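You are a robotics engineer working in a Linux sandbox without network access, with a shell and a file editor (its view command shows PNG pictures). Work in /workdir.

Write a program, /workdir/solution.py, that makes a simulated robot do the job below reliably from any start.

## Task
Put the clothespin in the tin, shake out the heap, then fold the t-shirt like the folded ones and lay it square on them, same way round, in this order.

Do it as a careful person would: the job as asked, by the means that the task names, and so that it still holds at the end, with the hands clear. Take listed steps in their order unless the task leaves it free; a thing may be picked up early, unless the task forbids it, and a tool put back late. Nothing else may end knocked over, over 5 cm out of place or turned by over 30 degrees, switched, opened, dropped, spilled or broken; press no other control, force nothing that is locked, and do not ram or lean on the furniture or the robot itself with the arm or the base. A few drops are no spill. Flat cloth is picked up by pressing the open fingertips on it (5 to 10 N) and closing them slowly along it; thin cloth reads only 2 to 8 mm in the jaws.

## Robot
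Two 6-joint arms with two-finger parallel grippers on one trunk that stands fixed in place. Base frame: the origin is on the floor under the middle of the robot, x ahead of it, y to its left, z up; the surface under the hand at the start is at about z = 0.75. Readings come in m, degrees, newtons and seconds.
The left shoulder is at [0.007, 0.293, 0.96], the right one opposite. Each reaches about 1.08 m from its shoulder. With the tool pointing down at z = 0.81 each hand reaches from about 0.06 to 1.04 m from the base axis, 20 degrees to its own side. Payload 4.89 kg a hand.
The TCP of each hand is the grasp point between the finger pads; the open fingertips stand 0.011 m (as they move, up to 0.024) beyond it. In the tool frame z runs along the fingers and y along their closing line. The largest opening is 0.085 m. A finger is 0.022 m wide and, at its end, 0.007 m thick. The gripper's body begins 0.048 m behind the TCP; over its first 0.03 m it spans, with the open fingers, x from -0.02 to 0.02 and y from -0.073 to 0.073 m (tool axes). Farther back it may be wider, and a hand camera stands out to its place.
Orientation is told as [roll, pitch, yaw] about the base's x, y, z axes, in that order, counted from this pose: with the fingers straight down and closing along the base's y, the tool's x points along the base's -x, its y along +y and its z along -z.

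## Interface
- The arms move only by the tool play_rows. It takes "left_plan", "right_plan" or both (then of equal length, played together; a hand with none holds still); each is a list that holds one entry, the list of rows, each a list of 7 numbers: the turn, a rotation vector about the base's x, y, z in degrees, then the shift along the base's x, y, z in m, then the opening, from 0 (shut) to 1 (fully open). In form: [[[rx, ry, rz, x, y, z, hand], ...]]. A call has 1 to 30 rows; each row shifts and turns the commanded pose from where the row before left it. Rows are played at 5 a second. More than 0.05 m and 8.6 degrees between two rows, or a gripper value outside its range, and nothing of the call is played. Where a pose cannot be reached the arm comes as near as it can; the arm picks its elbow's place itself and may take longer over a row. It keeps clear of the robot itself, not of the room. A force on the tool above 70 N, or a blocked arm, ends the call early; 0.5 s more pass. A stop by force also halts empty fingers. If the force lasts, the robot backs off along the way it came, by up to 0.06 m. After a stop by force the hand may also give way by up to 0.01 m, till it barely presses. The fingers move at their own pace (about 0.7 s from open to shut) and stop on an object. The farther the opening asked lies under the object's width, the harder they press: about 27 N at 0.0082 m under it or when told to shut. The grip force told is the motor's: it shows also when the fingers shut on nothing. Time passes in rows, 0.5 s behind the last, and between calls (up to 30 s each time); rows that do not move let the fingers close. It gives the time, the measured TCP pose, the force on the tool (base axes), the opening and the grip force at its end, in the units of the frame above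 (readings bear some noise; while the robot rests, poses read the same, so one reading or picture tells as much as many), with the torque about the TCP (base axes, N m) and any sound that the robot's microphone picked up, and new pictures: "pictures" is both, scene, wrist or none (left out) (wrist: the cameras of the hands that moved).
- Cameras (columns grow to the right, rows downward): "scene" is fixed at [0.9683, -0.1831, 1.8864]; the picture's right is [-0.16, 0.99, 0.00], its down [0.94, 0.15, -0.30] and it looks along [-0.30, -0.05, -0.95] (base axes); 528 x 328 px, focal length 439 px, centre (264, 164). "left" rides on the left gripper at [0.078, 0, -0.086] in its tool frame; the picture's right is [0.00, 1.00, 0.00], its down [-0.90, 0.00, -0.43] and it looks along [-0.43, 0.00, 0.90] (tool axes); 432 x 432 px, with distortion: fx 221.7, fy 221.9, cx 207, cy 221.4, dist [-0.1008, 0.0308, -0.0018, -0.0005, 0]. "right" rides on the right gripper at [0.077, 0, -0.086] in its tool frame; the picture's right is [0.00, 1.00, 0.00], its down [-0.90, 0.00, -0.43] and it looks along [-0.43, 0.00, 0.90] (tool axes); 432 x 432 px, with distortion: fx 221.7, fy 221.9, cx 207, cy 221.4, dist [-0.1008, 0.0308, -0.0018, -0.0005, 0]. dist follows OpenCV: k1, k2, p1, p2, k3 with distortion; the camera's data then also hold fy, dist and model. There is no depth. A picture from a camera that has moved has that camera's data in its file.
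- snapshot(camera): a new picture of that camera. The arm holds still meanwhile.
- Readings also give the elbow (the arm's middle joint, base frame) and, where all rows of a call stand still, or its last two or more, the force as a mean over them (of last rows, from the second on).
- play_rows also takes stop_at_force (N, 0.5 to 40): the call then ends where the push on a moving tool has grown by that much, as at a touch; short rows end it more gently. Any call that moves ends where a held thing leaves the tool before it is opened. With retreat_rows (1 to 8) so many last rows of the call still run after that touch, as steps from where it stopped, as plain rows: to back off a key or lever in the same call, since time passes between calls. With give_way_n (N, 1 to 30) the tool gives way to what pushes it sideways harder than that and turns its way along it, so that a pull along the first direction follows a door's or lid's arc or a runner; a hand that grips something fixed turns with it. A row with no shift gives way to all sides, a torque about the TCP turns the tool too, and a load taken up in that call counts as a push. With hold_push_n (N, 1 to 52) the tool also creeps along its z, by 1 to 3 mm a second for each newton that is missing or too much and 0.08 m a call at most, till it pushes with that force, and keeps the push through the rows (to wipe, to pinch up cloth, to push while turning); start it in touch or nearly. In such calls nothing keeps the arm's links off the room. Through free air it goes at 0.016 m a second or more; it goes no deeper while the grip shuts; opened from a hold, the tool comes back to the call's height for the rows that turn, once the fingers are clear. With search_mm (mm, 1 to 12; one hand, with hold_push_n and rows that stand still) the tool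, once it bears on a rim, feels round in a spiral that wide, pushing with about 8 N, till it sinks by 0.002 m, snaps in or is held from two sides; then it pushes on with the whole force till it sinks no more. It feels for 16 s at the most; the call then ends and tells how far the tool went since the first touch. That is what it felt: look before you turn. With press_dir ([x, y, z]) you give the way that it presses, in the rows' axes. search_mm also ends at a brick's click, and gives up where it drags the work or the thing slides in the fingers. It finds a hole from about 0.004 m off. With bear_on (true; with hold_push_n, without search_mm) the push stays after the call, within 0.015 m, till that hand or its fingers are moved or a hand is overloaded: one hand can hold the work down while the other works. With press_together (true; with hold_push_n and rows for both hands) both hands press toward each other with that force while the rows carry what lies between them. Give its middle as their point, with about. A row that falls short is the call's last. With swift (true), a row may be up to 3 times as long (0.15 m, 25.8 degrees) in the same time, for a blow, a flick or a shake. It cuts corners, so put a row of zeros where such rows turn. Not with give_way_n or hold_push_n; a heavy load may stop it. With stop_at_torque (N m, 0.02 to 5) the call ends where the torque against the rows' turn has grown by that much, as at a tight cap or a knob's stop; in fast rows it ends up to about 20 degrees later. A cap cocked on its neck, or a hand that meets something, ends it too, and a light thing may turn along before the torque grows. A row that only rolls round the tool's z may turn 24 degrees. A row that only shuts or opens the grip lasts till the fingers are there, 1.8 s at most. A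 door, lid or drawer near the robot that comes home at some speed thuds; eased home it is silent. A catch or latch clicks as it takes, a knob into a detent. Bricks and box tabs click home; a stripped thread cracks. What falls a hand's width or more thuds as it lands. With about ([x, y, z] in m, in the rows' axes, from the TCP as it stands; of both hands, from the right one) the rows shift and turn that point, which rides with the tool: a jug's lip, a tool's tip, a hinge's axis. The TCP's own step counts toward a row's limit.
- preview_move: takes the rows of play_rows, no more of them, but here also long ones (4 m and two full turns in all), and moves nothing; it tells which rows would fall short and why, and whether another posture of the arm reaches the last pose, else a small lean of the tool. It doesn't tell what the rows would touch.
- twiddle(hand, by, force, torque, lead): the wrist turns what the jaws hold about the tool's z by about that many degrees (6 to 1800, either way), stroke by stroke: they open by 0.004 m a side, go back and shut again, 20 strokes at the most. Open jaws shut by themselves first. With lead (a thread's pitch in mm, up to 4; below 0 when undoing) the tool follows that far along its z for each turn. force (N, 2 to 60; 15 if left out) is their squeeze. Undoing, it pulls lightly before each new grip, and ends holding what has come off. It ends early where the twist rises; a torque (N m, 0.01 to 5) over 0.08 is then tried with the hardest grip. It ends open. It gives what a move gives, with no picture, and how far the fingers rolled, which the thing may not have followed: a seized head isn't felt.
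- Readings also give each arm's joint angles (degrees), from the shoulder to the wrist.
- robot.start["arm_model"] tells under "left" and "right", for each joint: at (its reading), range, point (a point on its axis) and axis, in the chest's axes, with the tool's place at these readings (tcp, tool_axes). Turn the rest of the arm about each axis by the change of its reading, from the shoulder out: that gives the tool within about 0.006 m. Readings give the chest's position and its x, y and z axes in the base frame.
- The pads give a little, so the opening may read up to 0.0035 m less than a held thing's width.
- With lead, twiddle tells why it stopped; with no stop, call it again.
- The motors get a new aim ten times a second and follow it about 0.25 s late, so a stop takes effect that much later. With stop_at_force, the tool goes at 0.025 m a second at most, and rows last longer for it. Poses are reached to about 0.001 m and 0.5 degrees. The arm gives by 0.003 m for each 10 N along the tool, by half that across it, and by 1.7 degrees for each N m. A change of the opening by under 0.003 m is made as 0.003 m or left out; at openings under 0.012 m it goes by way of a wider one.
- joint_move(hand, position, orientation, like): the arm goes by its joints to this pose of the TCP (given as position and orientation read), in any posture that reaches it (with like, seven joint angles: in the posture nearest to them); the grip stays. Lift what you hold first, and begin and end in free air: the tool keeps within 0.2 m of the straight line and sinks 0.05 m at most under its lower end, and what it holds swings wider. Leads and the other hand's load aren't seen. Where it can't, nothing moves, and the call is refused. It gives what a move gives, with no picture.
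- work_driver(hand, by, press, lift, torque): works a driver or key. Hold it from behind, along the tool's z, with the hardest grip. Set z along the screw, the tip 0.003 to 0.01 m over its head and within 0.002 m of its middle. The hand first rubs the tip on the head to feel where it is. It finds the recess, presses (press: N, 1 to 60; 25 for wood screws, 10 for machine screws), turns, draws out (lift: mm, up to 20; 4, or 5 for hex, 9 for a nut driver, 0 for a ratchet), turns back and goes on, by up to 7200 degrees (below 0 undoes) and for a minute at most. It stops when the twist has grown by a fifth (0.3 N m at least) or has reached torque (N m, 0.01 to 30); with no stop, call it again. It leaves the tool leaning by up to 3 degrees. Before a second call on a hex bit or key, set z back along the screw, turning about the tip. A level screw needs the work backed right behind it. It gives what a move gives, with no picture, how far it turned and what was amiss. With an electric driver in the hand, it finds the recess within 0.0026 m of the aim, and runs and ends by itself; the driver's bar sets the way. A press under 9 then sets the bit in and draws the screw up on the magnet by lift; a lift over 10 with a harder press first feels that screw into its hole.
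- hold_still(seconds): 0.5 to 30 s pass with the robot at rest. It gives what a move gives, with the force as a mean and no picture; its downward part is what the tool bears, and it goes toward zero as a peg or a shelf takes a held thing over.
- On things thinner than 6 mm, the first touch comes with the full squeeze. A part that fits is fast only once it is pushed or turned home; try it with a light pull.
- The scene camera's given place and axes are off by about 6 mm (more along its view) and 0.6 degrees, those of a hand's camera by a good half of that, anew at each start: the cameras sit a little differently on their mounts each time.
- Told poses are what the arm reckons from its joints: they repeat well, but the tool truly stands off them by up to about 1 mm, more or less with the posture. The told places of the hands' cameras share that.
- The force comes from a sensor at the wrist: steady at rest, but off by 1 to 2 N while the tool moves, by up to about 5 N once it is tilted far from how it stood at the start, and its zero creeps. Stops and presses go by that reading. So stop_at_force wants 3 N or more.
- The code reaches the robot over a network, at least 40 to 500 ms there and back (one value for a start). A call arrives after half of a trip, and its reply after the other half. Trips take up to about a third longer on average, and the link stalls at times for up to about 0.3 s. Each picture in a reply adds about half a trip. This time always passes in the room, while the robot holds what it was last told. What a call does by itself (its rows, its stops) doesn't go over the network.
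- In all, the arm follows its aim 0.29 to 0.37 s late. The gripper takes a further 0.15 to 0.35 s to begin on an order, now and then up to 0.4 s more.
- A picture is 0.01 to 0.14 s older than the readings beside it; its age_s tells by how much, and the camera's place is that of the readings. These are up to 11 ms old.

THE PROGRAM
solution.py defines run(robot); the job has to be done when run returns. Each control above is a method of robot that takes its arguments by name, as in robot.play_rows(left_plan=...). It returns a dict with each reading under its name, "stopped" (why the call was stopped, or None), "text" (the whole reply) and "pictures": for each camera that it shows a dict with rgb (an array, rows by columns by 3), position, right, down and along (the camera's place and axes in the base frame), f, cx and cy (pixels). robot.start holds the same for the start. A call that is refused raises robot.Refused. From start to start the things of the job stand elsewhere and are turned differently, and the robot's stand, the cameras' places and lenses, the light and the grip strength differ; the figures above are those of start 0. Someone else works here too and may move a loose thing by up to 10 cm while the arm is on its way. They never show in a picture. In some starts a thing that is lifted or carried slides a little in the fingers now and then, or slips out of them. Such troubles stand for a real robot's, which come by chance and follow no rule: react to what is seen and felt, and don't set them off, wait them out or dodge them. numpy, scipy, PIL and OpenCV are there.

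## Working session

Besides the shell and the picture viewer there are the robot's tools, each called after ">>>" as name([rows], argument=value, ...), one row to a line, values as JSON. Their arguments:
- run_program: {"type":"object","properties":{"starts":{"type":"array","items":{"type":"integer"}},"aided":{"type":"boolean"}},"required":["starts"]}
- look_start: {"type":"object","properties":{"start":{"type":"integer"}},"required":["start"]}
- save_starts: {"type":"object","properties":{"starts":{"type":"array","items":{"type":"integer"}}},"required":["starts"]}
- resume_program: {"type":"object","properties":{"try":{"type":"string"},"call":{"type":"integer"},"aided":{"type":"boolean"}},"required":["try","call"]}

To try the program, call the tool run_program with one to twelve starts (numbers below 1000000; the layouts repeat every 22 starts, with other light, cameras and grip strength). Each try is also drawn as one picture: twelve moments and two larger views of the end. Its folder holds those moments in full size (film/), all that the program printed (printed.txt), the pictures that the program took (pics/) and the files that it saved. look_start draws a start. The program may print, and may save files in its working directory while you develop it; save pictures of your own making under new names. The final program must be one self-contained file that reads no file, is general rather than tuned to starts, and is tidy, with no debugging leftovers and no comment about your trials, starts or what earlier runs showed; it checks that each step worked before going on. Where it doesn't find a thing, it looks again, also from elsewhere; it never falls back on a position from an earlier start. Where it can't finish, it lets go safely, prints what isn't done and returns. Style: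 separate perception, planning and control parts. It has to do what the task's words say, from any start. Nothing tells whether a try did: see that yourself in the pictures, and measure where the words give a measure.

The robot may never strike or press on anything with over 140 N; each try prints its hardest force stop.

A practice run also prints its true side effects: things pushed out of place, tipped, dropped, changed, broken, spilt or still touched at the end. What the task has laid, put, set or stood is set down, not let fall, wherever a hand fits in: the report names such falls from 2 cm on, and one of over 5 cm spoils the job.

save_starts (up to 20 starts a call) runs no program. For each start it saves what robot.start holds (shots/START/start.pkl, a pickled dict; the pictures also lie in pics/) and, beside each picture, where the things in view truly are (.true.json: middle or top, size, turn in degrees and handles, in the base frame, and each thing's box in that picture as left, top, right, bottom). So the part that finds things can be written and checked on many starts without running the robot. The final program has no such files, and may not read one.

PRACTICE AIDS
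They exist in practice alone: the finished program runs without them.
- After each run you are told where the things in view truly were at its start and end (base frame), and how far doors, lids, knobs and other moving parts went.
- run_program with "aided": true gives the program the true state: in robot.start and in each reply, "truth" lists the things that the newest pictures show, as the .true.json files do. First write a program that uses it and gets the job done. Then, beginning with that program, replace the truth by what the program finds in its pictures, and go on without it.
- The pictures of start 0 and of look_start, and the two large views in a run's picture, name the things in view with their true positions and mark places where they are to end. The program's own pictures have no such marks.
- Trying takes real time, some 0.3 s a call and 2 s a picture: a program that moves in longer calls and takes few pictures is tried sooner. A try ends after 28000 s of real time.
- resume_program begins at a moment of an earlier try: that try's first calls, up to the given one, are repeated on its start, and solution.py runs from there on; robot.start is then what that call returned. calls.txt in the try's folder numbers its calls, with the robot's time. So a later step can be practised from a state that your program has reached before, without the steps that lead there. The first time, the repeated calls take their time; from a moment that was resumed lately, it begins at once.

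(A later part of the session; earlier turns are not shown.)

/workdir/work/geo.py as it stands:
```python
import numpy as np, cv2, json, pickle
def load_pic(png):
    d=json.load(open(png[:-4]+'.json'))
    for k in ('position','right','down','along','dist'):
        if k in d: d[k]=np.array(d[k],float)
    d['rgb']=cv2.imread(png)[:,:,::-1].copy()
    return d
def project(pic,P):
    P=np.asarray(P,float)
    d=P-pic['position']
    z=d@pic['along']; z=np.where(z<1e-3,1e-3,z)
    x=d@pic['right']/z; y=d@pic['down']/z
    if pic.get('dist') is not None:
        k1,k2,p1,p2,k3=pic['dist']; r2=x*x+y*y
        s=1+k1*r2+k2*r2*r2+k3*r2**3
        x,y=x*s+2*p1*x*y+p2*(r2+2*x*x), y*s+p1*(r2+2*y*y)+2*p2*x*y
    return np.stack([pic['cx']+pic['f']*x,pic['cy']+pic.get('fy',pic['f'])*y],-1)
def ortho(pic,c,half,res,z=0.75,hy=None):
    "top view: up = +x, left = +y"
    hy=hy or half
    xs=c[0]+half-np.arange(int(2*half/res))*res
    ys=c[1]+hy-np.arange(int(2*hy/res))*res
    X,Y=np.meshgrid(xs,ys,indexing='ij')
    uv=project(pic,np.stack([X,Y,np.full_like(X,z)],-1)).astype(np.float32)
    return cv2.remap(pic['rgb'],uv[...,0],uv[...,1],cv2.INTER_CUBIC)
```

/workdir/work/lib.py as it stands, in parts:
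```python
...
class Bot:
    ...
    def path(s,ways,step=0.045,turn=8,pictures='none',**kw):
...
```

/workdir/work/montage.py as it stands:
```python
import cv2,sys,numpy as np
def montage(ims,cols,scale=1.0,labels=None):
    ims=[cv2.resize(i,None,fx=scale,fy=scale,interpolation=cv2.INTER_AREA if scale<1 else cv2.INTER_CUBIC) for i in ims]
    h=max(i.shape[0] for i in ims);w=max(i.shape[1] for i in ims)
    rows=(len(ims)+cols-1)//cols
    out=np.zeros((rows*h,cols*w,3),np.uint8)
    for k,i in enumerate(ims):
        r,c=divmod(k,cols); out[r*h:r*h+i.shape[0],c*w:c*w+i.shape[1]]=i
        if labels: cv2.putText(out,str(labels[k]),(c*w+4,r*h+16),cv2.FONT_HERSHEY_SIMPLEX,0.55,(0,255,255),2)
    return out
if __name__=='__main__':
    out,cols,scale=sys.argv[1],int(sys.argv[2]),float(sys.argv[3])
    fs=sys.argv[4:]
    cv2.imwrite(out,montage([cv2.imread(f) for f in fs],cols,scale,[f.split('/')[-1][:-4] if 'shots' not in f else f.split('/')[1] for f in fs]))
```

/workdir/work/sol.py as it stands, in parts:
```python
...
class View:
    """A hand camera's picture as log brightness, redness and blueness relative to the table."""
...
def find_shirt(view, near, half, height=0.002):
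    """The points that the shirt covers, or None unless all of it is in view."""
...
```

>>> run_program(starts=[111,130,143,135,140,119], aided=true)

```text
start 111: the program ran to its end; ended at 84 s after 68 calls; force stops 0; side effects: none; picture: runs/033_start111/film.png
truly, at the start (base frame, m): clothespin middle [0.676, -0.416, 0.758], turned 114.0 degrees; peg tin top [0.867, -0.736, 0.754], turned -91.0 degrees; blue t-shirt middle [0.644, -0.066, 0.782], its own corners (two of the hem, then the upper outer ends) [[0.648, -0.145, 0.751], [0.64, -0.073, 0.751], [0.742, -0.017, 0.751], [0.567, -0.121, 0.751]], the middle of its top edge [0.667, 0.018, 0.755], 21% lying open; sponge middle [0.82, 0.05, 0.766]
truly, at the end (base frame, m): clothespin middle [0.676, -0.416, 0.758], turned 114.0 degrees; peg tin top [0.867, -0.736, 0.754], turned -91.0 degrees; blue t-shirt middle [0.644, -0.066, 0.782], its own corners (two of the hem, then the upper outer ends) [[0.648, -0.145, 0.751], [0.64, -0.073, 0.751], [0.742, -0.017, 0.751], [0.567, -0.121, 0.751]], the middle of its top edge [0.667, 0.018, 0.755], 21% lying open; folded t-shirt middle [0.66, -0.756, 0.781], turned -89.0 degrees

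start 130: the program ran to its end; ended at 279 s after 169 calls; force stops 0; side effects: none; picture: runs/033_start130/film.png
truly, at the start (base frame, m): clothespin middle [0.441, 0.399, 0.758], turned -19.0 degrees; peg tin top [0.664, 0.12, 0.754], turned -93.0 degrees; blue t-shirt middle [0.402, 0.773, 0.782], its own corners (two of the hem, then the upper outer ends) [[0.413, 0.695, 0.751], [0.399, 0.766, 0.751], [0.495, 0.831, 0.751], [0.33, 0.712, 0.751]], the middle of its top edge [0.417, 0.859, 0.755], 21% lying open; folded t-shirt middle [0.447, 0.009, 0.781], turned -83.0 degrees; folded t-shirt middle [0.449, 0.004, 0.76], turned -86.0 degrees; tin middle [0.664, 0.12, 0.767], turned -93.0 degrees
truly, at the end (base frame, m): clothespin middle [0.66, 0.119, 0.762], turned -94.0 degrees; peg tin top [0.664, 0.12, 0.754], turned -93.0 degrees; blue t-shirt middle [0.435, 0.03, 0.801], its own corners (two of the hem, then the upper outer ends) [[0.525, 0.105, 0.764], [0.511, 0.006, 0.793], [0.568, 0.061, 0.756], [0.392, 0.071, 0.804]], the middle of its top edge [0.418, -0.027, 0.814], 27% lying open; glue nozzle middle [0.88, -0.345, 0.919], turned to 120.0 degrees (shut 0.0, open 120.0); glue bottle collar middle [0.88, -0.345, 0.9], turned -128.0 degrees; tin middle [0.664, 0.12, 0.767], turned -93.0 degrees; glue bottle middle [0.88, -0.345, 0.827], turned -128.0 degrees
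truly, parts that move: glue nozzle turns from 0 (shut) to 120 (open) degrees: 120 at the start, 120 to 120 on the way, 120 at the end

start 143: the program ran to its end; ended at 205 s after 109 calls; force stops 0; side effects: none; picture: runs/033_start143/film.png
truly, at the start (base frame, m): clothespin middle [0.766, -0.137, 0.758], turned -111.0 degrees; peg tin top [0.962, -0.431, 0.754], turned -93.0 degrees; blue t-shirt middle [0.713, 0.232, 0.782], its own corners (two of the hem, then the upper outer ends) [[0.738, 0.157, 0.751], [0.711, 0.225, 0.751], [0.796, 0.305, 0.751], [0.653, 0.16, 0.751]], the middle of its top edge [0.714, 0.319, 0.755], 21% lying open
truly, at the end (base frame, m): clothespin middle [0.959, -0.434, 0.762], turned -93.0 degrees; peg tin top [0.962, -0.434, 0.754], turned -92.0 degrees; blue t-shirt middle [0.728, -0.464, 0.795], its own corners (two of the hem, then the upper outer ends) [[0.781, -0.419, 0.798], [0.793, -0.506, 0.807], [0.739, -0.534, 0.808], [0.732, -0.396, 0.77]], the middle of its top edge [0.844, -0.446, 0.795], 28% lying open; folded t-shirt middle [0.755, -0.519, 0.781], turned -80.0 degrees; folded t-shirt middle [0.753, -0.504, 0.76], turned -86.0 degrees
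truly, parts that move: glue gun trigger slides from 0 (shut) to 12 (open) mm: -0 at the start, -0 to -0 on the way, -0 at the end

start 135: the program ran to its end; ended at 76 s after 38 calls; force stops 0; side effects: none; picture: runs/033_start135/film.png
truly, at the start (base frame, m): clothespin middle [0.339, -0.027, 0.758], turned -178.0 degrees; peg tin top [0.568, -0.342, 0.754], turned -79.0 degrees; blue t-shirt middle [0.319, 0.332, 0.782], its own corners (two of the hem, then the upper outer ends) [[0.346, 0.257, 0.751], [0.318, 0.325, 0.751], [0.4, 0.407, 0.751], [0.261, 0.258, 0.751]], the middle of its top edge [0.317, 0.419, 0.755], 21% lying open; sponge middle [0.52, 0.45, 0.766]; paper offcut middle [0.651, 0.433, 0.75], its own corners [[0.631, 0.44, 0.75], [0.647, 0.403, 0.75], [0.65, 0.402, 0.75], [0.67, 0.458, 0.75]], 100% lying open; pencil middle [0.6, 0.36, 0.754], turned -2.0 degrees; rose stem middle [0.63, 0.305, 0.752], turned 2.0 degrees; tin middle [0.568, -0.342, 0.767], turned -79.0 degrees; wide three-petal cone middle [0.732, -0.304, 0.768], its own corners [[0.697, -0.27, 0.766], [0.704, -0.343, 0.759], [0.723, -0.343, 0.78], [0.758, -0.298, 0.753]], 49% lying open; rose stem middle [0.63, 0.27, 0.752], turned 0.0 degrees; paper offcut middle [0.757, 0.412, 0.75], its own corners [[0.727, 0.401, 0.75], [0.729, 0.398, 0.75], [0.77, 0.396, 0.75], [0.773, 0.439, 0.75]], 100% lying open; glue gun switch middle [0.92, 0.45, 0.903], slid to 0.0 (shut 0.0, open 0.009); flattened three-petal cone middle [0.809, -0.214, 0.762], its own corners [[0.801, -0.193, 0.751], [0.774, -0.242, 0.75], [0.86, -0.258, 0.755], [0.805, -0.192, 0.753]], 62% lying open; hot glue stick middle [0.92, 0.504, 0.878], slid to 0.0 (shut 0.0, open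 0.07); paper calyx middle [0.86, -0.04, 0.766], its own corners [[0.838, -0.019, 0.75], [0.834, -0.054, 0.75], [0.865, -0.07, 0.75], [0.873, -0.013, 0.75]], 100% lying open
truly, at the end (base frame, m): clothespin middle [0.563, -0.341, 0.762], turned 101.0 degrees; peg tin top [0.568, -0.342, 0.754], turned -79.0 degrees; blue t-shirt middle [0.319, 0.332, 0.782], its own corners (two of the hem, then the upper outer ends) [[0.346, 0.257, 0.751], [0.318, 0.325, 0.751], [0.4, 0.407, 0.751], [0.261, 0.258, 0.751]], the middle of its top edge [0.317, 0.419, 0.755], 21% lying open; sponge middle [0.52, 0.45, 0.766]; tin middle [0.568, -0.342, 0.767], turned -79.0 degrees; pencil middle [0.6, 0.36, 0.754], turned -2.0 degrees; folded t-shirt middle [0.352, -0.376, 0.781], turned -81.0 degrees; paper offcut middle [0.651, 0.433, 0.75], its own corners [[0.631, 0.44, 0.75], [0.647, 0.403, 0.75], [0.65, 0.402, 0.75], [0.67, 0.458, 0.75]], 100% lying open; rose stem middle [0.63, 0.305, 0.752], turned 2.0 degrees; folded t-shirt middle [0.354, -0.379, 0.76], turned -84.0 degrees; rose stem middle [0.63, 0.27, 0.752], turned 0.0 degrees; narrow three-petal cone middle [0.729, -0.386, 0.777], its own corners [[0.703, -0.357, 0.752], [0.717, -0.424, 0.752], [0.754, -0.414, 0.752], [0.759, -0.359, 0.751]], 67% lying open; wide three-petal cone middle [0.732, -0.304, 0.768], its own corners [[0.697, -0.27, 0.766], [0.704, -0.343, 0.759], [0.723, -0.343, 0.78], [0.758, -0.298, 0.753]], 49% lying open; paper offcut middle [0.757, 0.412, 0.75], its own corners [[0.727, 0.401, 0.75], [0.729, 0.398, 0.75], [0.77, 0.396, 0.75], [0.773, 0.439, 0.75]], 100% lying open; wide two-petal cone middle [0.796, -0.436, 0.761], its own corners [[0.766, -0.428, 0.773], [0.786, -0.463, 0.751], [0.797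, -0.47, 0.765], [0.814, -0.421, 0.754]], 47% lying open; paper offcut middle [0.808, 0.366, 0.75], its own corners [[0.783, 0.384, 0.75], [0.817, 0.335, 0.75], [0.82, 0.337, 0.75], [0.825, 0.378, 0.75]], 100% lying open
truly, parts that move: glue gun switch slides from 0 (shut) to 9 (open) mm: 0 at the start, 0 to 0 on the way, 0 at the end; hot glue stick slides from 0 (shut) to 70 (open) mm: 0 at the start, 0 to 0 on the way, 0 at the end; glue nozzle turns from 0 (shut) to 120 (open) degrees: 120 at the start, 120 to 120 on the way, 120 at the end; glue gun trigger slides from 0 (shut) to 12 (open) mm: -0 at the start, -0 to -0 on the way, -0 at the end

start 140: the program ran to its end; ended at 330 s after 158 calls; force stops 0; side effects: none; picture: runs/033_start140/film.png
truly, at the start (base frame, m): clothespin middle [0.524, -0.11, 0.758], turned 43.0 degrees; peg tin top [0.754, -0.453, 0.754], turned -90.0 degrees; blue t-shirt middle [0.508, 0.245, 0.782], its own corners (two of the hem, then the upper outer ends) [[0.511, 0.166, 0.751], [0.504, 0.238, 0.751], [0.607, 0.293, 0.751], [0.43, 0.191, 0.751]], the middle of its top edge [0.532, 0.328, 0.755], 21% lying open; sponge middle [0.72, 0.35, 0.766]; pencil middle [0.8, 0.26, 0.754], turned -2.0 degrees; folded t-shirt middle [0.552, -0.513, 0.781], turned -83.0 degrees; folded t-shirt middle [0.554, -0.517, 0.76], turned -85.0 degrees; paper offcut middle [0.851, 0.333, 0.75], its own corners [[0.831, 0.34, 0.75], [0.847, 0.303, 0.75], [0.85, 0.302, 0.75], [0.87, 0.358, 0.75]], 100% lying open; rose stem middle [0.83, 0.205, 0.752], turned 2.0 degrees
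truly, at the end (base frame, m): clothespin middle [0.758, -0.456, 0.762], turned 90.0 degrees; peg tin top [0.754, -0.454, 0.754], turned -90.0 degrees; blue t-shirt middle [0.669, -0.123, 0.755], its own corners (two of the hem, then the upper outer ends) [[0.458, -0.288, 0.755], [0.444, -0.066, 0.762], [0.772, 0.016, 0.752], [0.775, -0.245, 0.751]], the middle of its top edge [0.867, -0.107, 0.752], 84% lying open; folded t-shirt middle [0.552, -0.513, 0.781], turned -83.0 degrees; paper square middle [0.65, 0.059, 0.751], its own corners [[0.718, 0.08, 0.75], [0.63, 0.127, 0.751], [0.583, 0.039, 0.75], [0.671, -0.008, 0.75]], 100% lying open; folded t-shirt middle [0.554, -0.517, 0.76], turned -85.0 degrees; tin middle [0.754, -0.454, 0.767], turned -90.0 degrees

start 119: the program ran to its end; ended at 294 s after 150 calls; force stops 0; side effects: child tee is still touched; picture: runs/033_start119/film.png
truly, at the start (base frame, m): clothespin middle [0.488, 0.305, 0.758], turned 102.0 degrees; peg tin top [0.711, 0.053, 0.754], turned -91.0 degrees; blue t-shirt middle [0.479, 0.763, 0.782], its own corners (two of the hem, then the upper outer ends) [[0.478, 0.683, 0.751], [0.475, 0.756, 0.751], [0.581, 0.805, 0.751], [0.399, 0.713, 0.751]], the middle of its top edge [0.507, 0.845, 0.755], 20% lying open; folded t-shirt middle [0.506, -0.065, 0.781], turned -85.0 degrees; folded t-shirt middle [0.508, -0.071, 0.76], turned -87.0 degrees; tin middle [0.711, 0.053, 0.767], turned -91.0 degrees; rose stem middle [0.78, 0.62, 0.752], turned 0.0 degrees; pencil middle [0.75, 0.71, 0.754], turned -2.0 degrees; sponge middle [0.67, 0.8, 0.766]; rose stem middle [0.78, 0.655, 0.752], turned 2.0 degrees
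truly, at the end (base frame, m): clothespin middle [0.71, 0.053, 0.762], turned 88.0 degrees; blue t-shirt middle [0.594, 0.354, 0.76], its own corners (two of the hem, then the upper outer ends) [[0.405, 0.309, 0.77], [0.41, 0.411, 0.761], [0.658, 0.393, 0.772], [0.679, 0.311, 0.768]], the middle of its top edge [0.776, 0.377, 0.76], 50% lying open; paper square middle [0.87, 0.51, 0.751], its own corners [[0.817, 0.556, 0.75], [0.824, 0.457, 0.751], [0.923, 0.463, 0.75], [0.917, 0.563, 0.751]], 100% lying open; rose stem middle [0.78, 0.62, 0.752], turned 0.0 degrees; tin middle [0.711, 0.053, 0.767], turned -91.0 degrees; rose stem middle [0.78, 0.655, 0.752], turned 2.0 degrees; wide three-petal cone middle [0.882, 0.046, 0.768], its own corners [[0.847, 0.08, 0.766], [0.855, 0.007, 0.759], [0.873, 0.007, 0.78], [0.908, 0.052, 0.753]], 49% lying open; flattened three-petal cone middle [0.959, 0.136, 0.762], its own corners [[0.951, 0.157, 0.751], [0.924, 0.108, 0.75], [1.01, 0.092, 0.755], [0.955, 0.158, 0.753]], 62% lying open; paper square middle [0.995, 0.51, 0.75], its own corners [[0.942, 0.556, 0.75], [0.949, 0.456, 0.75], [1.048, 0.463, 0.75], [1.042, 0.563, 0.75]], 100% lying open; glue dish middle [1.01, 0.395, 0.768], turned -90.0 degrees; paper calyx middle [1.01, 0.31, 0.766], its own corners [[0.988, 0.331, 0.75], [0.984, 0.296, 0.75], [1.015, 0.28, 0.75], [1.023, 0.337, 0.75]], 100% lying open; pencil middle [0.75, 0.71, 0.754], turned -2.0 degrees; narrow three-petal cone middle [0.879, -0.036, 0.777], its own corners [[0.853, -0.007, 0.752], [0.867, -0.074, 0.752], [0.904, -0.064, 0.752], [0.91, -0.009, 0.751]], 67% lying open; paper offcut middle [0.801, 0.783, 0.75], its own corners [[0.781, 0.79, 0.75], [0.797, 0.753, 0.75], [0.8, 0.752, 0.75], [0.82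, 0.808, 0.75]], 100% lying open; sponge middle [0.67, 0.8, 0.766]; large paper leaf middle [1.131, 0.2, 0.752], its own corners [[1.111, 0.206, 0.766], [1.119, 0.167, 0.756], [1.154, 0.191, 0.75], [1.138, 0.242, 0.75]], 100% lying open
truly, parts that move: glue nozzle turns from 0 (shut) to 120 (open) degrees: 120 at the start, 120 to 120 on the way, 120 at the end
```

```bash
cd /workdir; cat > work/q.sh <<'E'
#!/bin/bash
for d in "$@"; do for f in /workdir/runs/$d*/log.txt; do echo "== $(basename $(dirname $f))"; grep -v '^#\|^      T\|^  File\|^    [ a-z~^]*[a-z~^]\|^Traceback\|^Fri\|^Sat\|^$' $f | sed 's/np.float64//g; s/array//g; s/\(\.[0-9][0-9][0-9]\)[0-9]*/\1/g' | cut -c1-170; grep 'STOP' $f | grep -v 'pull_taut\|feel_h\|put_peg' | cut -c1-220; done; done
E
chmod +x work/q.sh; work/q.sh 033
```

```text
== 033_start111
  * trouble: the tin is nowhere to be seen
  * trouble: the tin is nowhere to be seen
  * trouble: the tin is nowhere to be seen
  * trouble: the tin is nowhere to be seen
sol.Trouble: the tin is nowhere to be seen
END Fri Dec 25 18:41:14 2026 wall 86
== 033_start119
      > stopped in row 3 (right hand): the force on the tool changed by as much as was asked; the commanded pose now lies on the row's line, as far along as the tool got
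  * pile Box(centre=([ 0.502, -0.071]), angle=(6.237), length=(0.212), width=(0.175)) 0.041
  * body Box(centre=([0.487, 0.693]), angle=(64.083), length=(0.238), width=(0.228)) area 0.034 False
  * body Box(centre=([0.519, 0.551]), angle=(95.120), length=(0.291), width=(0.255)) area 0.041 False
  * body Box(centre=([0.573, 0.401]), angle=(92.359), length=(0.295), width=(0.257)) area 0.045 False
      > stopped in row 3 (right hand): the force on the tool changed by as much as was asked; the commanded pose now lies on the row's line, as far along as the tool got
  * body Box(centre=([0.531, 0.335]), angle=(185.819), length=(0.309), width=(0.320)) area 0.102 False
      > stopped in row 1 (right hand): the force on the tool changed by as much as was asked; the commanded pose now lies on the row's line, as far along as the tool got
  * body Box(centre=([0.571, 0.292]), angle=(185.165), length=(0.422), width=(0.318)) area 0.139 True
      > stopped in row 1 (left hand): the force on the tool changed by as much as was asked; the commanded pose now lies on the row's line, as far along as the tool got
  * body Box(centre=([0.58 , 0.355]), angle=(6.528e-05), length=(0.412), width=(0.314)) area 0.125 False
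  * strip Box(centre=([0.577, 0.351]), angle=(0.707), length=(0.417), width=(0.190))
sol.Trouble: the fingers do not get hold of the cloth
END Fri Dec 25 18:55:51 2026 wall 961
== 033_start130
      > stopped in row 3 (left hand): the force on the tool changed by as much as was asked; the commanded pose now lies on the row's line, as far along as the tool got
  * pile Box(centre=([0.447, 0.001]), angle=(7.512), length=(0.212), width=(0.175)) 0.041
      > left hand out of reach, approached as far as the arm can: row 2 (row 2: the arm would meet the other arm; short by 0.027 m and 0.0 degrees)
  * trouble: the cloth slipped or the hands were held up
      > right hand out of reach, approached as far as the arm can: row 4 (row 4: the arm would meet the other arm; short by 0.038 m and 0.0 degrees)
      > right hand out of reach, approached as far as the arm can: row 1 (row 1: the arm would meet the other arm; short by 0.079 m and 1.0 degrees)
  * body Box(centre=([0.415, 0.65 ]), angle=(-30.074), length=(0.207), width=(0.240)) area 0.034 False
      > stopped in row 2 (left hand): the force on the tool changed by as much as was asked; the commanded pose now lies on the row's line, as far along as the tool got
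  * body Box(centre=([0.509, 0.438]), angle=(86.256), length=(0.296), width=(0.307)) area 0.090 True
      > stopped in row 2 (right hand): the force on the tool changed by as much as was asked; the commanded pose now lies on the row's line, as far along as the tool got
  * body Box(centre=([0.518, 0.421]), angle=(285.701), length=(0.355), width=(0.303)) area 0.115 False
  * strip Box(centre=([0.527, 0.412]), angle=(288.271), length=(0.383), width=(0.190))
  * packet Box(centre=([0.491, 0.504]), angle=(456.725), length=(0.291), width=(0.195))
  * pile Box(centre=([0.447, 0.004]), angle=(7.165), length=(0.212), width=(0.176))
  * laid Box(centre=([0.433, 0.015]), angle=(-5.895), length=(0.257), width=(0.139))
END Fri Dec 25 18:54:58 2026 wall 909
== 033_start135
      > right hand out of reach, approached as far as the arm can: row 16 (row 16: the arm would meet the other arm; short by 0.046 m and 0.0 degrees)
      > left hand out of reach, approached as far as the arm can: row 1 (row 1: the arm would meet the other arm; short by 0.04 m and 0.0 degrees)
      > left hand out of reach, approached as far as the arm can: row 1 (row 1: the arm would meet the other arm; short by 0.034 m and 0.0 degrees)
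sol.Trouble: the hands cannot get there
END Fri Dec 25 18:40:59 2026 wall 69
== 033_start140
      > stopped in row 3 (right hand): the force on the tool changed by as much as was asked; the commanded pose now lies on the row's line, as far along as the tool got
  * pile Box(centre=([ 0.544, -0.52 ]), angle=(8.043), length=(0.212), width=(0.174)) 0.041
      > stopped in row 4 (right hand): the force on the tool changed by as much as was asked; the commanded pose now lies on the row's line, as far along as the tool got
  * body Box(centre=([ 0.618, -0.118]), angle=(363.083), length=(0.286), width=(0.265)) area 0.084 False
      > stopped in row 1 (left hand): the force on the tool changed by as much as was asked; the commanded pose now lies on the row's line, as far along as the tool got
  * body Box(centre=([ 0.645, -0.129]), angle=(10.595), length=(0.427), width=(0.277)) area 0.126 False
      > stopped in row 1 (right hand): the force on the tool changed by as much as was asked; the commanded pose now lies on the row's line, as far along as the tool got
  * body Box(centre=([ 0.643, -0.13 ]), angle=(7.695), length=(0.424), width=(0.274)) area 0.119 False
      > stopped in row 1 (right hand): the force on the tool changed by as much as was asked; the commanded pose now lies on the row's line, as far along as the tool got
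  * body Box(centre=([ 0.646, -0.136]), angle=(6.143), length=(0.421), width=(0.270)) area 0.117 False
      > stopped in row 1 (left hand): the force on the tool changed by as much as was asked; the commanded pose now lies on the row's line, as far along as the tool got
  * body Box(centre=([ 0.647, -0.14 ]), angle=(5.042), length=(0.425), width=(0.265)) area 0.117 False
      > stopped in row 1 (left hand): the force on the tool changed by as much as was asked; the commanded pose now lies on the row's line, as far along as the tool got
  * body Box(centre=([ 0.648, -0.139]), angle=(3.842), length=(0.419), width=(0.274)) area 0.118 False
      > stopped in row 1 (right hand): the force on the tool changed by as much as was asked; the commanded pose now lies on the row's line, as far along as the tool got
  * body Box(centre=([ 0.65 , -0.147]), angle=(3.014), length=(0.419), width=(0.273)) area 0.120 False
      > stopped in row 1 (right hand): the force on the tool changed by as much as was asked; the commanded pose now lies on the row's line, as far along as the tool got
sol.Trouble: it does not work out
END Fri Dec 25 19:01:19 2026 wall 1289
== 033_start143
      > stopped in row 3 (right hand): the force on the tool changed by as much as was asked; the commanded pose now lies on the row's line, as far along as the tool got
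  * pile Box(centre=([ 0.74 , -0.475]), angle=(5.648), length=(0.212), width=(0.174)) 0.042
      > stopped in row 4 (right hand): the force on the tool changed by as much as was asked; the commanded pose now lies on the row's line, as far along as the tool got
  * body Box(centre=([ 0.811, -0.063]), angle=(357.483), length=(0.289), width=(0.312)) area 0.097 False
      > stopped in row 1 (right hand): the force on the tool changed by as much as was asked; the commanded pose now lies on the row's line, as far along as the tool got
  * body Box(centre=([ 0.825, -0.103]), angle=(4.333), length=(0.418), width=(0.319)) area 0.135 False
  * strip Box(centre=([ 0.824, -0.097]), angle=(4.289), length=(0.422), width=(0.177))
  * packet Box(centre=([ 0.674, -0.11 ]), angle=(184.365), length=(0.214), width=(0.188))
  * pile Box(centre=([ 0.74 , -0.475]), angle=(5.775), length=(0.212), width=(0.174))
  * laid Box(centre=([ 0.73 , -0.465]), angle=(7.803), length=(0.217), width=(0.170))
END Fri Dec 25 18:51:42 2026 wall 714
```

View /workdir/runs/033_start143/film.png

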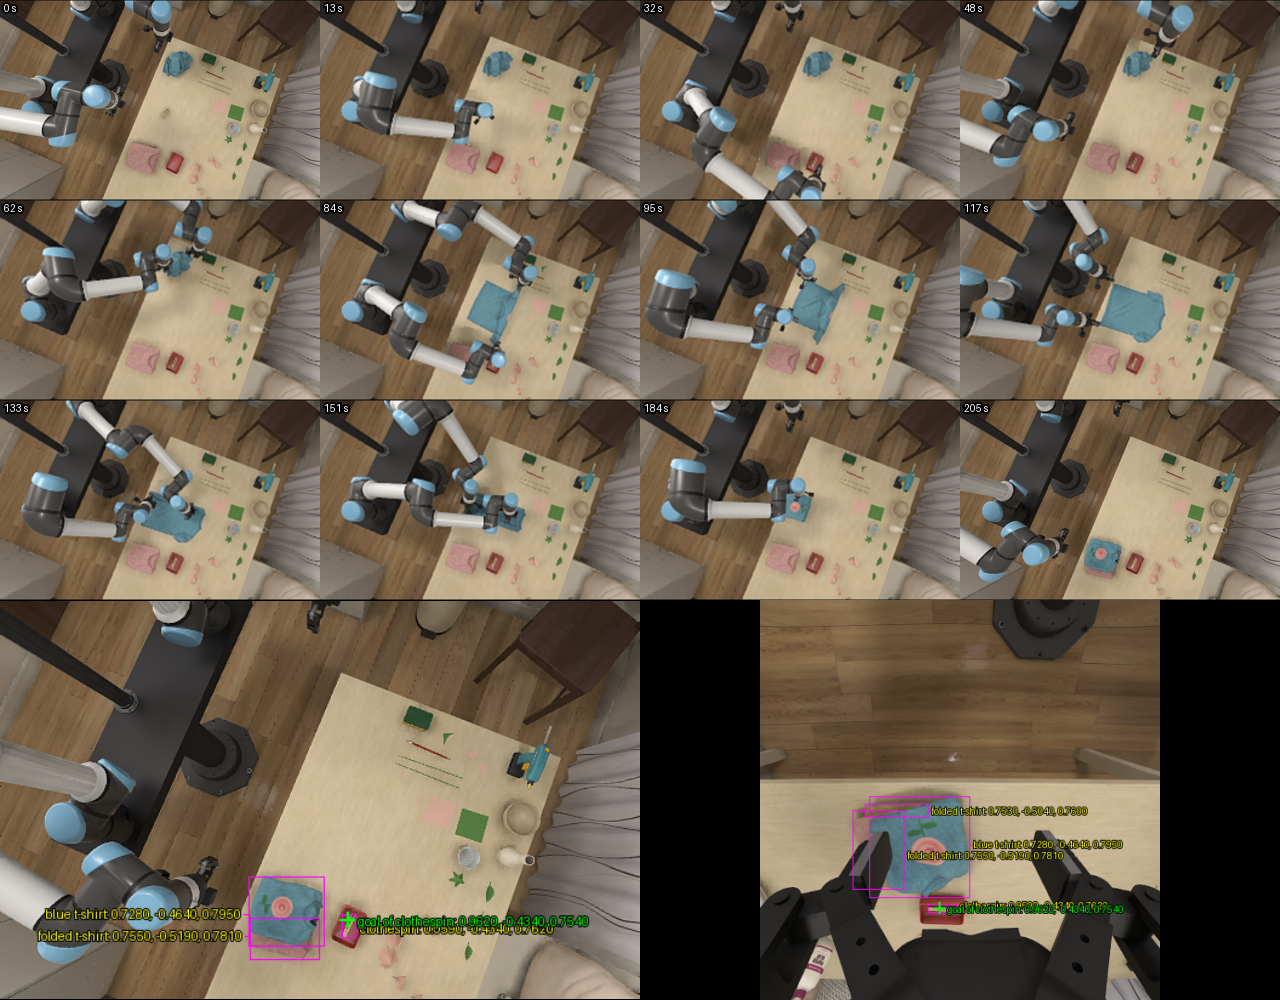

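```bash
cd /workdir && tail -32 runs/033_start143/log.txt | cut -c1-250; ls runs/033_start143/pics | grep png | tail -8
```

```text
      T blue t-shirt [[0.625, -0.168, 0.77], [0.624, -0.079, 0.765], [0.947, -0.03, 0.766], [0.927, -0.135, 0.762]] neck [1.041, -0.091, 0.752] open 0.52 top 0.785 box [[1.038, -0.176, 0.76], [1.024, -0.005, 0.759], [0.612, -0.026, 0.76], [0.622, -0.
#92 166.1 w10 n3 pinch<move_cloth<fold L [0.986, -0.003, 0.779] [0, -42, -56] F[0.2, 0.7, 2.9] o0.0023 R [1.005, -0.163, 0.78] [0, 35, -115] F[-1.2, -1.0, 3.0] o0.0040 
      T blue t-shirt [[0.625, -0.167, 0.771], [0.624, -0.079, 0.765], [0.947, -0.03, 0.767], [0.926, -0.134, 0.762]] neck [1.038, -0.094, 0.752] open 0.51 top 0.785 box [[1.036, -0.149, 0.757], [1.045, -0.038, 0.76], [0.612, -0.026, 0.76], [0.623, -0
#93 170.9 w47 n20 carry<move_cloth<fold L [0.568, -0.049, 0.793] [27, 14, -112] F[0.2, -0.3, 1.4] o0.0020 R [0.572, -0.183, 0.793] [27, -15, -59] F[-2.0, 0.1, -0.3] o0.0036 
      T blue t-shirt [[0.627, -0.148, 0.76], [0.625, -0.08, 0.761], [0.678, -0.058, 0.769], [0.673, -0.185, 0.768]] neck [0.574, -0.124, 0.761] open 0.28 top 0.806 box [[0.785, -0.202, 0.759], [0.774, -0.018, 0.765], [0.582, -0.028, 0.772], [0.588, -
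#94 173.1 w15 n6 move_cloth<fold<run L [0.539, -0.051, 0.892] [27, 14, -112] F[0.2, 0.2, 1.2] o0.0311 R [0.543, -0.185, 0.892] [27, -15, -59] F[-1.9, 0.6, -0.2] o0.0308 
      T blue t-shirt [[0.627, -0.148, 0.76], [0.625, -0.08, 0.762], [0.678, -0.058, 0.769], [0.673, -0.185, 0.768]] neck [0.577, -0.133, 0.721] open 0.29 top 0.792 box [[0.786, -0.202, 0.758], [0.774, -0.018, 0.764], [0.568, -0.041, 0.741], [0.566, -
#95 175.7 w9 n9 travel<look<look L [0.52, 0.444, 1.06] [0, 0, 0] F[0.2, 0.0, 1.7] o0.0851 R [0.771, -0.106, 1.076] [0, 7, 0] F[-0.4, 0.4, 0.0] o0.0848 
#96 snapshot {'camera': 'right'} view<look<look<locate
  * packet Box(centre=array([ 0.674, -0.11 ]), angle=np.float64(184.36523713688348), length=np.float64(0.21489387624536602), width=np.float64(0.18809781086485153))
#97 178.1 w2 n4 travel<look<look L [0.52, 0.3, 1.06] [0, 0, 0] F[0.1, 0.4, 1.0] o0.0851 R [0.807, -0.476, 1.035] [0, 7, 0] F[0.0, -0.1, 0.5] o0.0848 
#98 snapshot {'camera': 'right'} view<look<look<locate
  * pile Box(centre=array([ 0.74 , -0.475]), angle=np.float64(5.775752813020802), length=np.float64(0.21219995635003658), width=np.float64(0.17444041065919502))
#99 preview w1.3 every row is in reach
#100 184.4 w7 n17 travel<pinch<move_cloth L [0.521, 0.299, 1.06] [0, 0, 0] F[-0.7, 0.5, 0.6] o0.0851 R [0.68, -0.028, 0.851] [0, 0, -176] F[-0.1, -0.4, 0.6] o0.0569 
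#101 snapshot {'camera': 'right'} view<pinch<move_cloth
#102 186.4 w8 n4 pinch<move_cloth<stack R [0.681, -0.03, 0.778] [1, 0, -176] F[-0.7, -4.1, 14.7] o0.0592 
      T blue t-shirt [[0.628, -0.147, 0.76], [0.626, -0.077, 0.762], [0.682, -0.053, 0.755], [0.673, -0.184, 0.768]] neck [0.574, -0.129, 0.724] open 0.29 top 0.787 box [[0.785, -0.202, 0.76], [0.775, -0.018, 0.764], [0.569, -0.036, 0.747], [0.566, -
#103 188.5 w19 n3 pinch<move_cloth<stack R [0.683, -0.057, 0.786] [0, 0, -176] F[-1.9, 1.9, 10.9] o0.0085 
      T blue t-shirt [[0.627, -0.141, 0.76], [0.627, -0.082, 0.761], [0.682, -0.06, 0.755], [0.673, -0.179, 0.768]] neck [0.576, -0.126, 0.721] open 0.26 top 0.794 box [[0.786, -0.196, 0.758], [0.765, -0.016, 0.771], [0.57, -0.036, 0.752], [0.566, -0
#104 195.3 w68 n30 carry<move_cloth<stack R [0.714, -0.338, 0.884] [-10, 0, 6] F[0.4, 0.4, 0.2] o0.0076 
      T blue t-shirt [[0.772, -0.294, 0.763], [0.775, -0.338, 0.827], [0.719, -0.342, 0.848], [0.723, -0.257, 0.767]] neck [0.828, -0.314, 0.762] open 0.22 top 0.887 box [[0.81, -0.39, 0.83], [0.828, -0.223, 0.753], [0.609, -0.249, 0.755], [0.638, -0
#105 198.0 w27 n9 carry<move_cloth<stack R [0.733, -0.531, 0.838] [-10, 0, 6] F[0.0, 1.7, 1.5] o0.0076 
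      T blue t-shirt [[0.78, -0.423, 0.799], [0.793, -0.506, 0.807], [0.738, -0.533, 0.803], [0.731, -0.398, 0.774]] neck [0.844, -0.447, 0.796] open 0.27 top 0.842 box [[0.842, -0.524, 0.803], [0.831, -0.368, 0.755], [0.623, -0.393, 0.766], [0.649, 
      T folded t-shirt [0.755, -0.519, 0.781] -80.0
#106 200.0 w15 n6 move_cloth<stack<run R [0.736, -0.563, 0.935] [-10, 0, 6] F[0.7, 0.3, 0.3] o0.0445 
      T blue t-shirt [[0.781, -0.419, 0.798], [0.793, -0.506, 0.807], [0.739, -0.534, 0.808], [0.732, -0.396, 0.77]] neck [0.844, -0.446, 0.795] open 0.28 top 0.838 box [[0.843, -0.524, 0.802], [0.834, -0.369, 0.751], [0.62, -0.397, 0.756], [0.647, -
#107 201.9 w2 n2 travel<look<look L [0.52, 0.3, 1.06] [0, 0, 0] F[0.0, 0.5, 0.4] o0.0851 R [0.806, -0.474, 1.075] [0, 7, 0] F[-0.2, -0.2, 1.0] o0.0851 
#108 snapshot {'camera': 'right'} view<look<look<locate
  * laid Box(centre=array([ 0.73 , -0.465]), angle=np.float64(7.803852943600837), length=np.float64(0.21774856434607684), width=np.float64(0.1705056203776259))
#109 204.8 w2 n4 travel<run<launch L [0.52, 0.4, 1.061] [0, 0, 0] F[0.2, 0.2, 0.9] o0.0851 R [0.521, -0.4, 1.061] [0, 0, 0] F[-0.1, 0.1, 0.7] o0.0851 
END Fri Dec 25 18:51:42 2026 wall 714
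100_right.png
107_right.png
111_left.png
112_right.png
119_right.png
121_right.png
125_right.png
133_right.png
```

```bash
cd /workdir && sed -n 2,20p runs/033_start111/log.txt | cut -c1-200; tail -22 runs/033_start135/log.txt | grep '^#\|>' | cut -c1-220; grep '^#\|>' runs/033_start135/log.txt | tail -16 | cut -c1-220; python3 - <<'E'
import sys; sys.path.insert(0,'/workdir/work')
from montage import montage; import glob,cv2
fs=sorted(glob.glob('/workdir/runs/033_start111/pics/*.png'))[:12]
cv2.imwrite('/workdir/work/o.png',montage([cv2.resize(cv2.imread(f),(330,330)) for f in fs],4,1,[f[-14:] for f in fs]))
E
```

```text
#1 1.9 w1 n2 travel<look<look L [0.654, 0.011, 1.207] [-1, 5, 0] F[0.0, -0.2, 0.3] o0.0851 R [0.52, -0.55, 1.061] [0, 0, 0] F[-1.1, 0.5, 0.4] o0.0851 
      T clothespin [0.676, -0.416, 0.758] 114.0
      T blue t-shirt [[0.648, -0.145, 0.751], [0.64, -0.073, 0.751], [0.742, -0.017, 0.751], [0.567, -0.121, 0.751]] neck [0.667, 0.018, 0.755] open 0.21 top 0.861 box [[0.762, -0.019, 0.758], [0.688,
      T folded t-shirt [0.66, -0.756, 0.781] -89.0
#2 snapshot {'camera': 'left'} view<look<look
#3 4.8 w2 n4 travel<look<look L [0.52, 0.299, 1.061] [0, 0, 0] F[0.2, -0.4, 0.4] o0.0851 R [0.667, -0.45, 1.205] [0, 7, 0] F[-0.7, -0.3, 0.2] o0.0851 
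#4 snapshot {'camera': 'right'} view<look<look
#5 6.5 w1 n3 travel<look<look L [0.666, 0.449, 1.205] [0, 7, 0] F[0.2, 0.1, -0.6] o0.0851 R [0.521, -0.301, 1.06] [0, 0, 0] F[-0.4, -0.6, -0.2] o0.0851 
#6 snapshot {'camera': 'left'} view<look<look
#7 9.2 w2 n3 travel<look<look L [0.521, 0.302, 1.06] [0, 0, 0] F[-0.2, -0.4, -0.2] o0.0851 R [0.467, -0.299, 1.206] [0, 7, 0] F[-0.6, 0.8, 0.5] o0.0851 
#8 snapshot {'camera': 'right'} view<look<look
#9 11.1 w1 n4 travel<look<look L [0.467, 0.6, 1.205] [0, 7, 0] F[0.1, 0.1, -0.1] o0.0851 R [0.52, -0.3, 1.061] [0, 0, 0] F[0.1, 0.6, 0.0] o0.0851 
#10 snapshot {'camera': 'left'} view<look<look
#11 14.0 w2 n4 travel<look<look L [0.52, 0.3, 1.06] [0, 0, 0] F[-0.1, -0.2, 0.1] o0.0851 R [0.817, -0.316, 1.221] [2, -5, 0] F[-0.4, -0.5, -0.2] o0.0851 
#12 snapshot {'camera': 'right'} view<look<look
#13 16.4 w2 n4 travel<look<look L [0.817, 0.316, 1.222] [-2, -5, 0] F[-0.5, -0.7, 0.2] o0.0851 R [0.52, -0.3, 1.06] [0, 0, 0] F[-0.2, 0.3, -0.1] o0.0851 
#14 snapshot {'camera': 'left'} view<look<look
#15 19.3 w2 n8 travel<look<look L [0.466, 0.1, 1.206] [0, 7, 0] F[0.5, 0.7, -0.4] o0.0851 R [0.519, -0.451, 1.06] [0, 0, 0] F[-0.3, -0.4, 0.0] o0.0851 
#16 snapshot {'camera': 'left'} view<look<look
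#35 65.0 w1 n1 withdraw<travel<feel_height R [0.521, -0.82, 1.06] [0, 0, 0] F[-0.1, -0.1, 0.3] o0.0853 
#36 68.5 w2 n12 withdraw<travel<feel_height R [0.52, -0.4, 1.06] [0, 0, 0] F[0.0, -0.7, 0.0] o0.0853 
#37 69.7 w1 n1 withdraw<travel<feel_height L [0.35, -0.382, 0.91] [0, 0, 0] F[0.1, 0.2, -0.4] o0.0853 
#38 75.7 w5 n24 withdraw<travel<feel_height L [0.52, 0.399, 1.062] [0, 0, 0] F[-0.2, -0.3, 0.1] o0.0853 
#26 48.2 w2 n3 travel<look<look L [0.521, 0.3, 1.061] [0, 0, 0] F[0.2, 0.4, 0.0] o0.0853 R [0.418, -0.384, 1.034] [0, 7, 0] F[0.2, 0.1, 0.5] o0.0853 
#27 snapshot {'camera': 'right'} view<look<look<locate
#28 50.5 w1 n1 withdraw<travel<feel_height L [0.521, 0.3, 1.061] [0, 0, 0] F[0.3, 0.1, 0.1] o0.0853 
#29 52.8 w2 n6 withdraw<travel<feel_height L [0.52, 0.401, 1.061] [0, 0, 0] F[-0.2, -0.1, 0.2] o0.0853 
#30 54.2 w1 n1 withdraw<travel<feel_height R [0.418, -0.384, 1.034] [0, 7, 0] F[0.6, 0.0, 0.7] o0.0853 
#31 56.6 w1 n6 withdraw<travel<feel_height R [0.52, -0.399, 1.062] [0, 0, 0] F[-0.3, 0.1, 0.4] o0.0853 
#32 61.0 w3 n17 travel<feel_height<survey L [0.35, -0.383, 0.87] [0, 0, 0] F[0.3, -0.1, 0.7] o0.0853 R [0.52, -0.82, 1.06] [0, 0, 0] F[0.0, 0.0, 0.5] o0.0853 
      > right hand out of reach, approached as far as the arm can: row 16 (row 16: the arm would meet the other arm; short by 0.046 m and 0.0 degrees)
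#33 62.3 w1 n1 withdraw<travel<feel_height L [0.35, -0.383, 0.87] [0, 0, 0] F[-0.1, -0.4, 0.3] o0.0853 
      > left hand out of reach, approached as far as the arm can: row 1 (row 1: the arm would meet the other arm; short by 0.04 m and 0.0 degrees)
#34 63.6 w2 n24 withdraw<travel<feel_height L [0.35, -0.383, 0.87] [0, 0, 0] F[0.0, -0.3, 0.3] o0.0853 
      > left hand out of reach, approached as far as the arm can: row 1 (row 1: the arm would meet the other arm; short by 0.034 m and 0.0 degrees)
#35 65.0 w1 n1 withdraw<travel<feel_height R [0.521, -0.82, 1.06] [0, 0, 0] F[-0.1, -0.1, 0.3] o0.0853 
#36 68.5 w2 n12 withdraw<travel<feel_height R [0.52, -0.4, 1.06] [0, 0, 0] F[0.0, -0.7, 0.0] o0.0853 
#37 69.7 w1 n1 withdraw<travel<feel_height L [0.35, -0.382, 0.91] [0, 0, 0] F[0.1, 0.2, -0.4] o0.0853 
#38 75.7 w5 n24 withdraw<travel<feel_height L [0.52, 0.399, 1.062] [0, 0, 0] F[-0.2, -0.3, 0.1] o0.0853 
```

View /workdir/work/o.png

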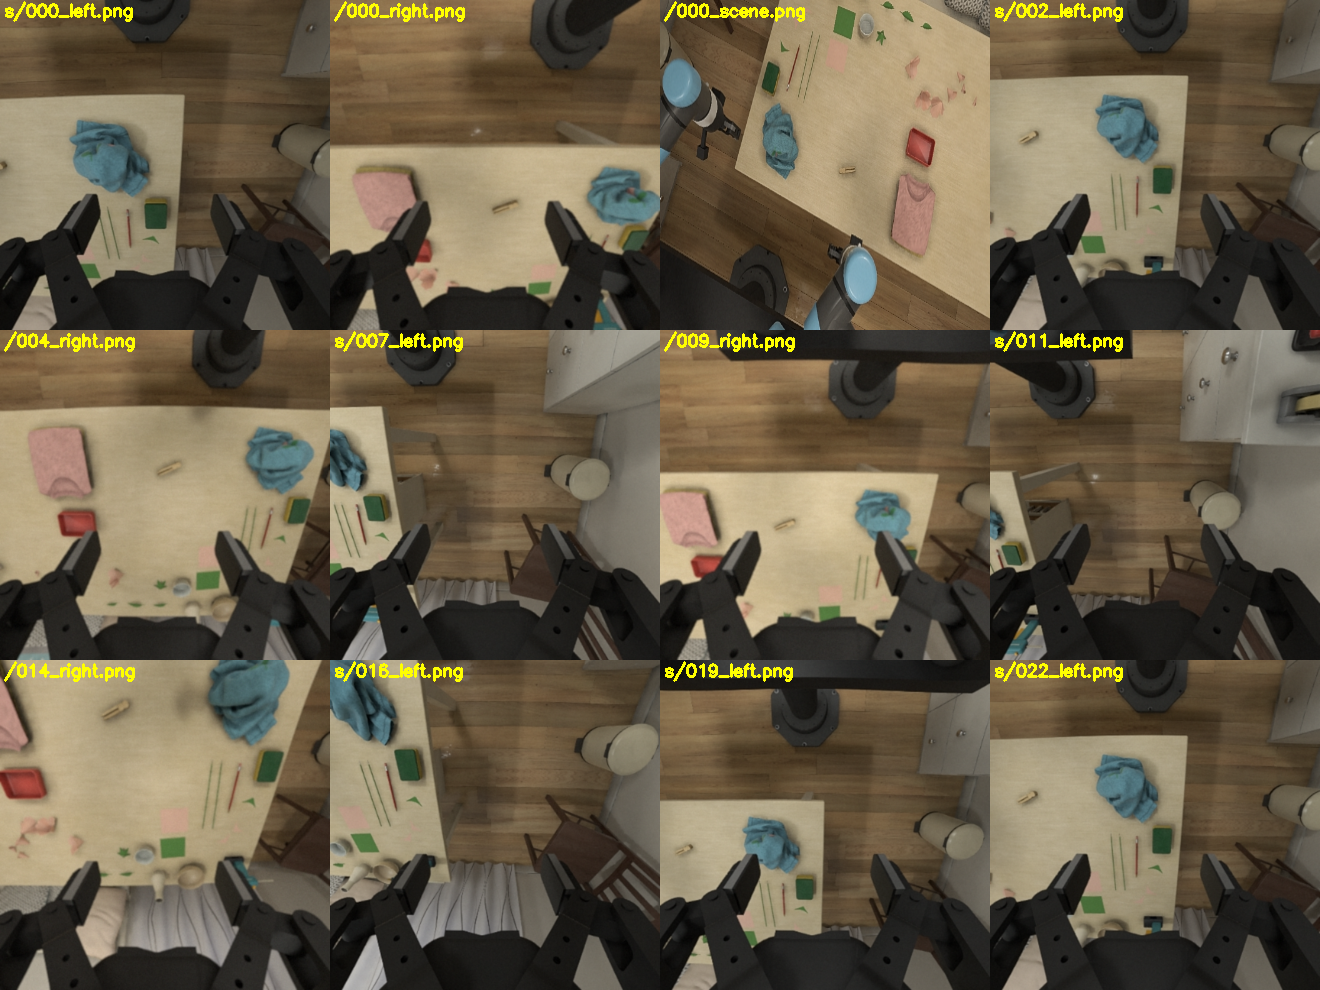

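```bash
cd /workdir && cat > work/seq.py <<'E'
"seq.py run [first last]: the shirt as seen in each look"
import sys,glob,re; sys.path.insert(0,'/workdir/work')
from geo import *; from montage import montage; import sol
ims=[];lab=[]
half=0.3
for a in sys.argv[1:]:
    a,*rg=a.split(':'); d=glob.glob('/workdir/runs/'+a+'*')[0]; L=[]
    snaps=[l for l in open(d+'/log.txt') if 'snapshot' in l]
    fs=[f for f in sorted(glob.glob(d+'/pics/*.png')) if '/000_' not in f]
    for f,l in zip(fs[-len(snaps):],snaps):
        if 'locate' not in l: continue
        p=load_pic(f)
        try: v=sol.View(p,0.085)
        except Exception: continue
        al=p['along']; c=(p['position']+al*(0.75-p['position'][2])/al[2])[:2]-(0.13,0)
        pts=sol.find_shirt(v,c,0.45)
        if pts is None or np.linalg.norm(pts.mean(0)-c)>0.25: continue
        c=np.round((pts.min(0)+pts.max(0))/2,2)
        L.append((ortho(p,c,half,0.002,0.755)[:,:,::-1].copy(),'%s %s %.2f %.2f'%(d[-3:],l.split()[0],*c)))
    L=L[slice(*[int(x) if x else None for x in rg])] if rg else L
    ims+=[x[0] for x in L]; lab+=[x[1] for x in L]
cv2.imwrite('/workdir/work/o.png',montage(ims,5,1,lab))
E
python3 work/seq.py 033_start140:0:5 033_start119 033_start130
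```

```text
(no output)
```

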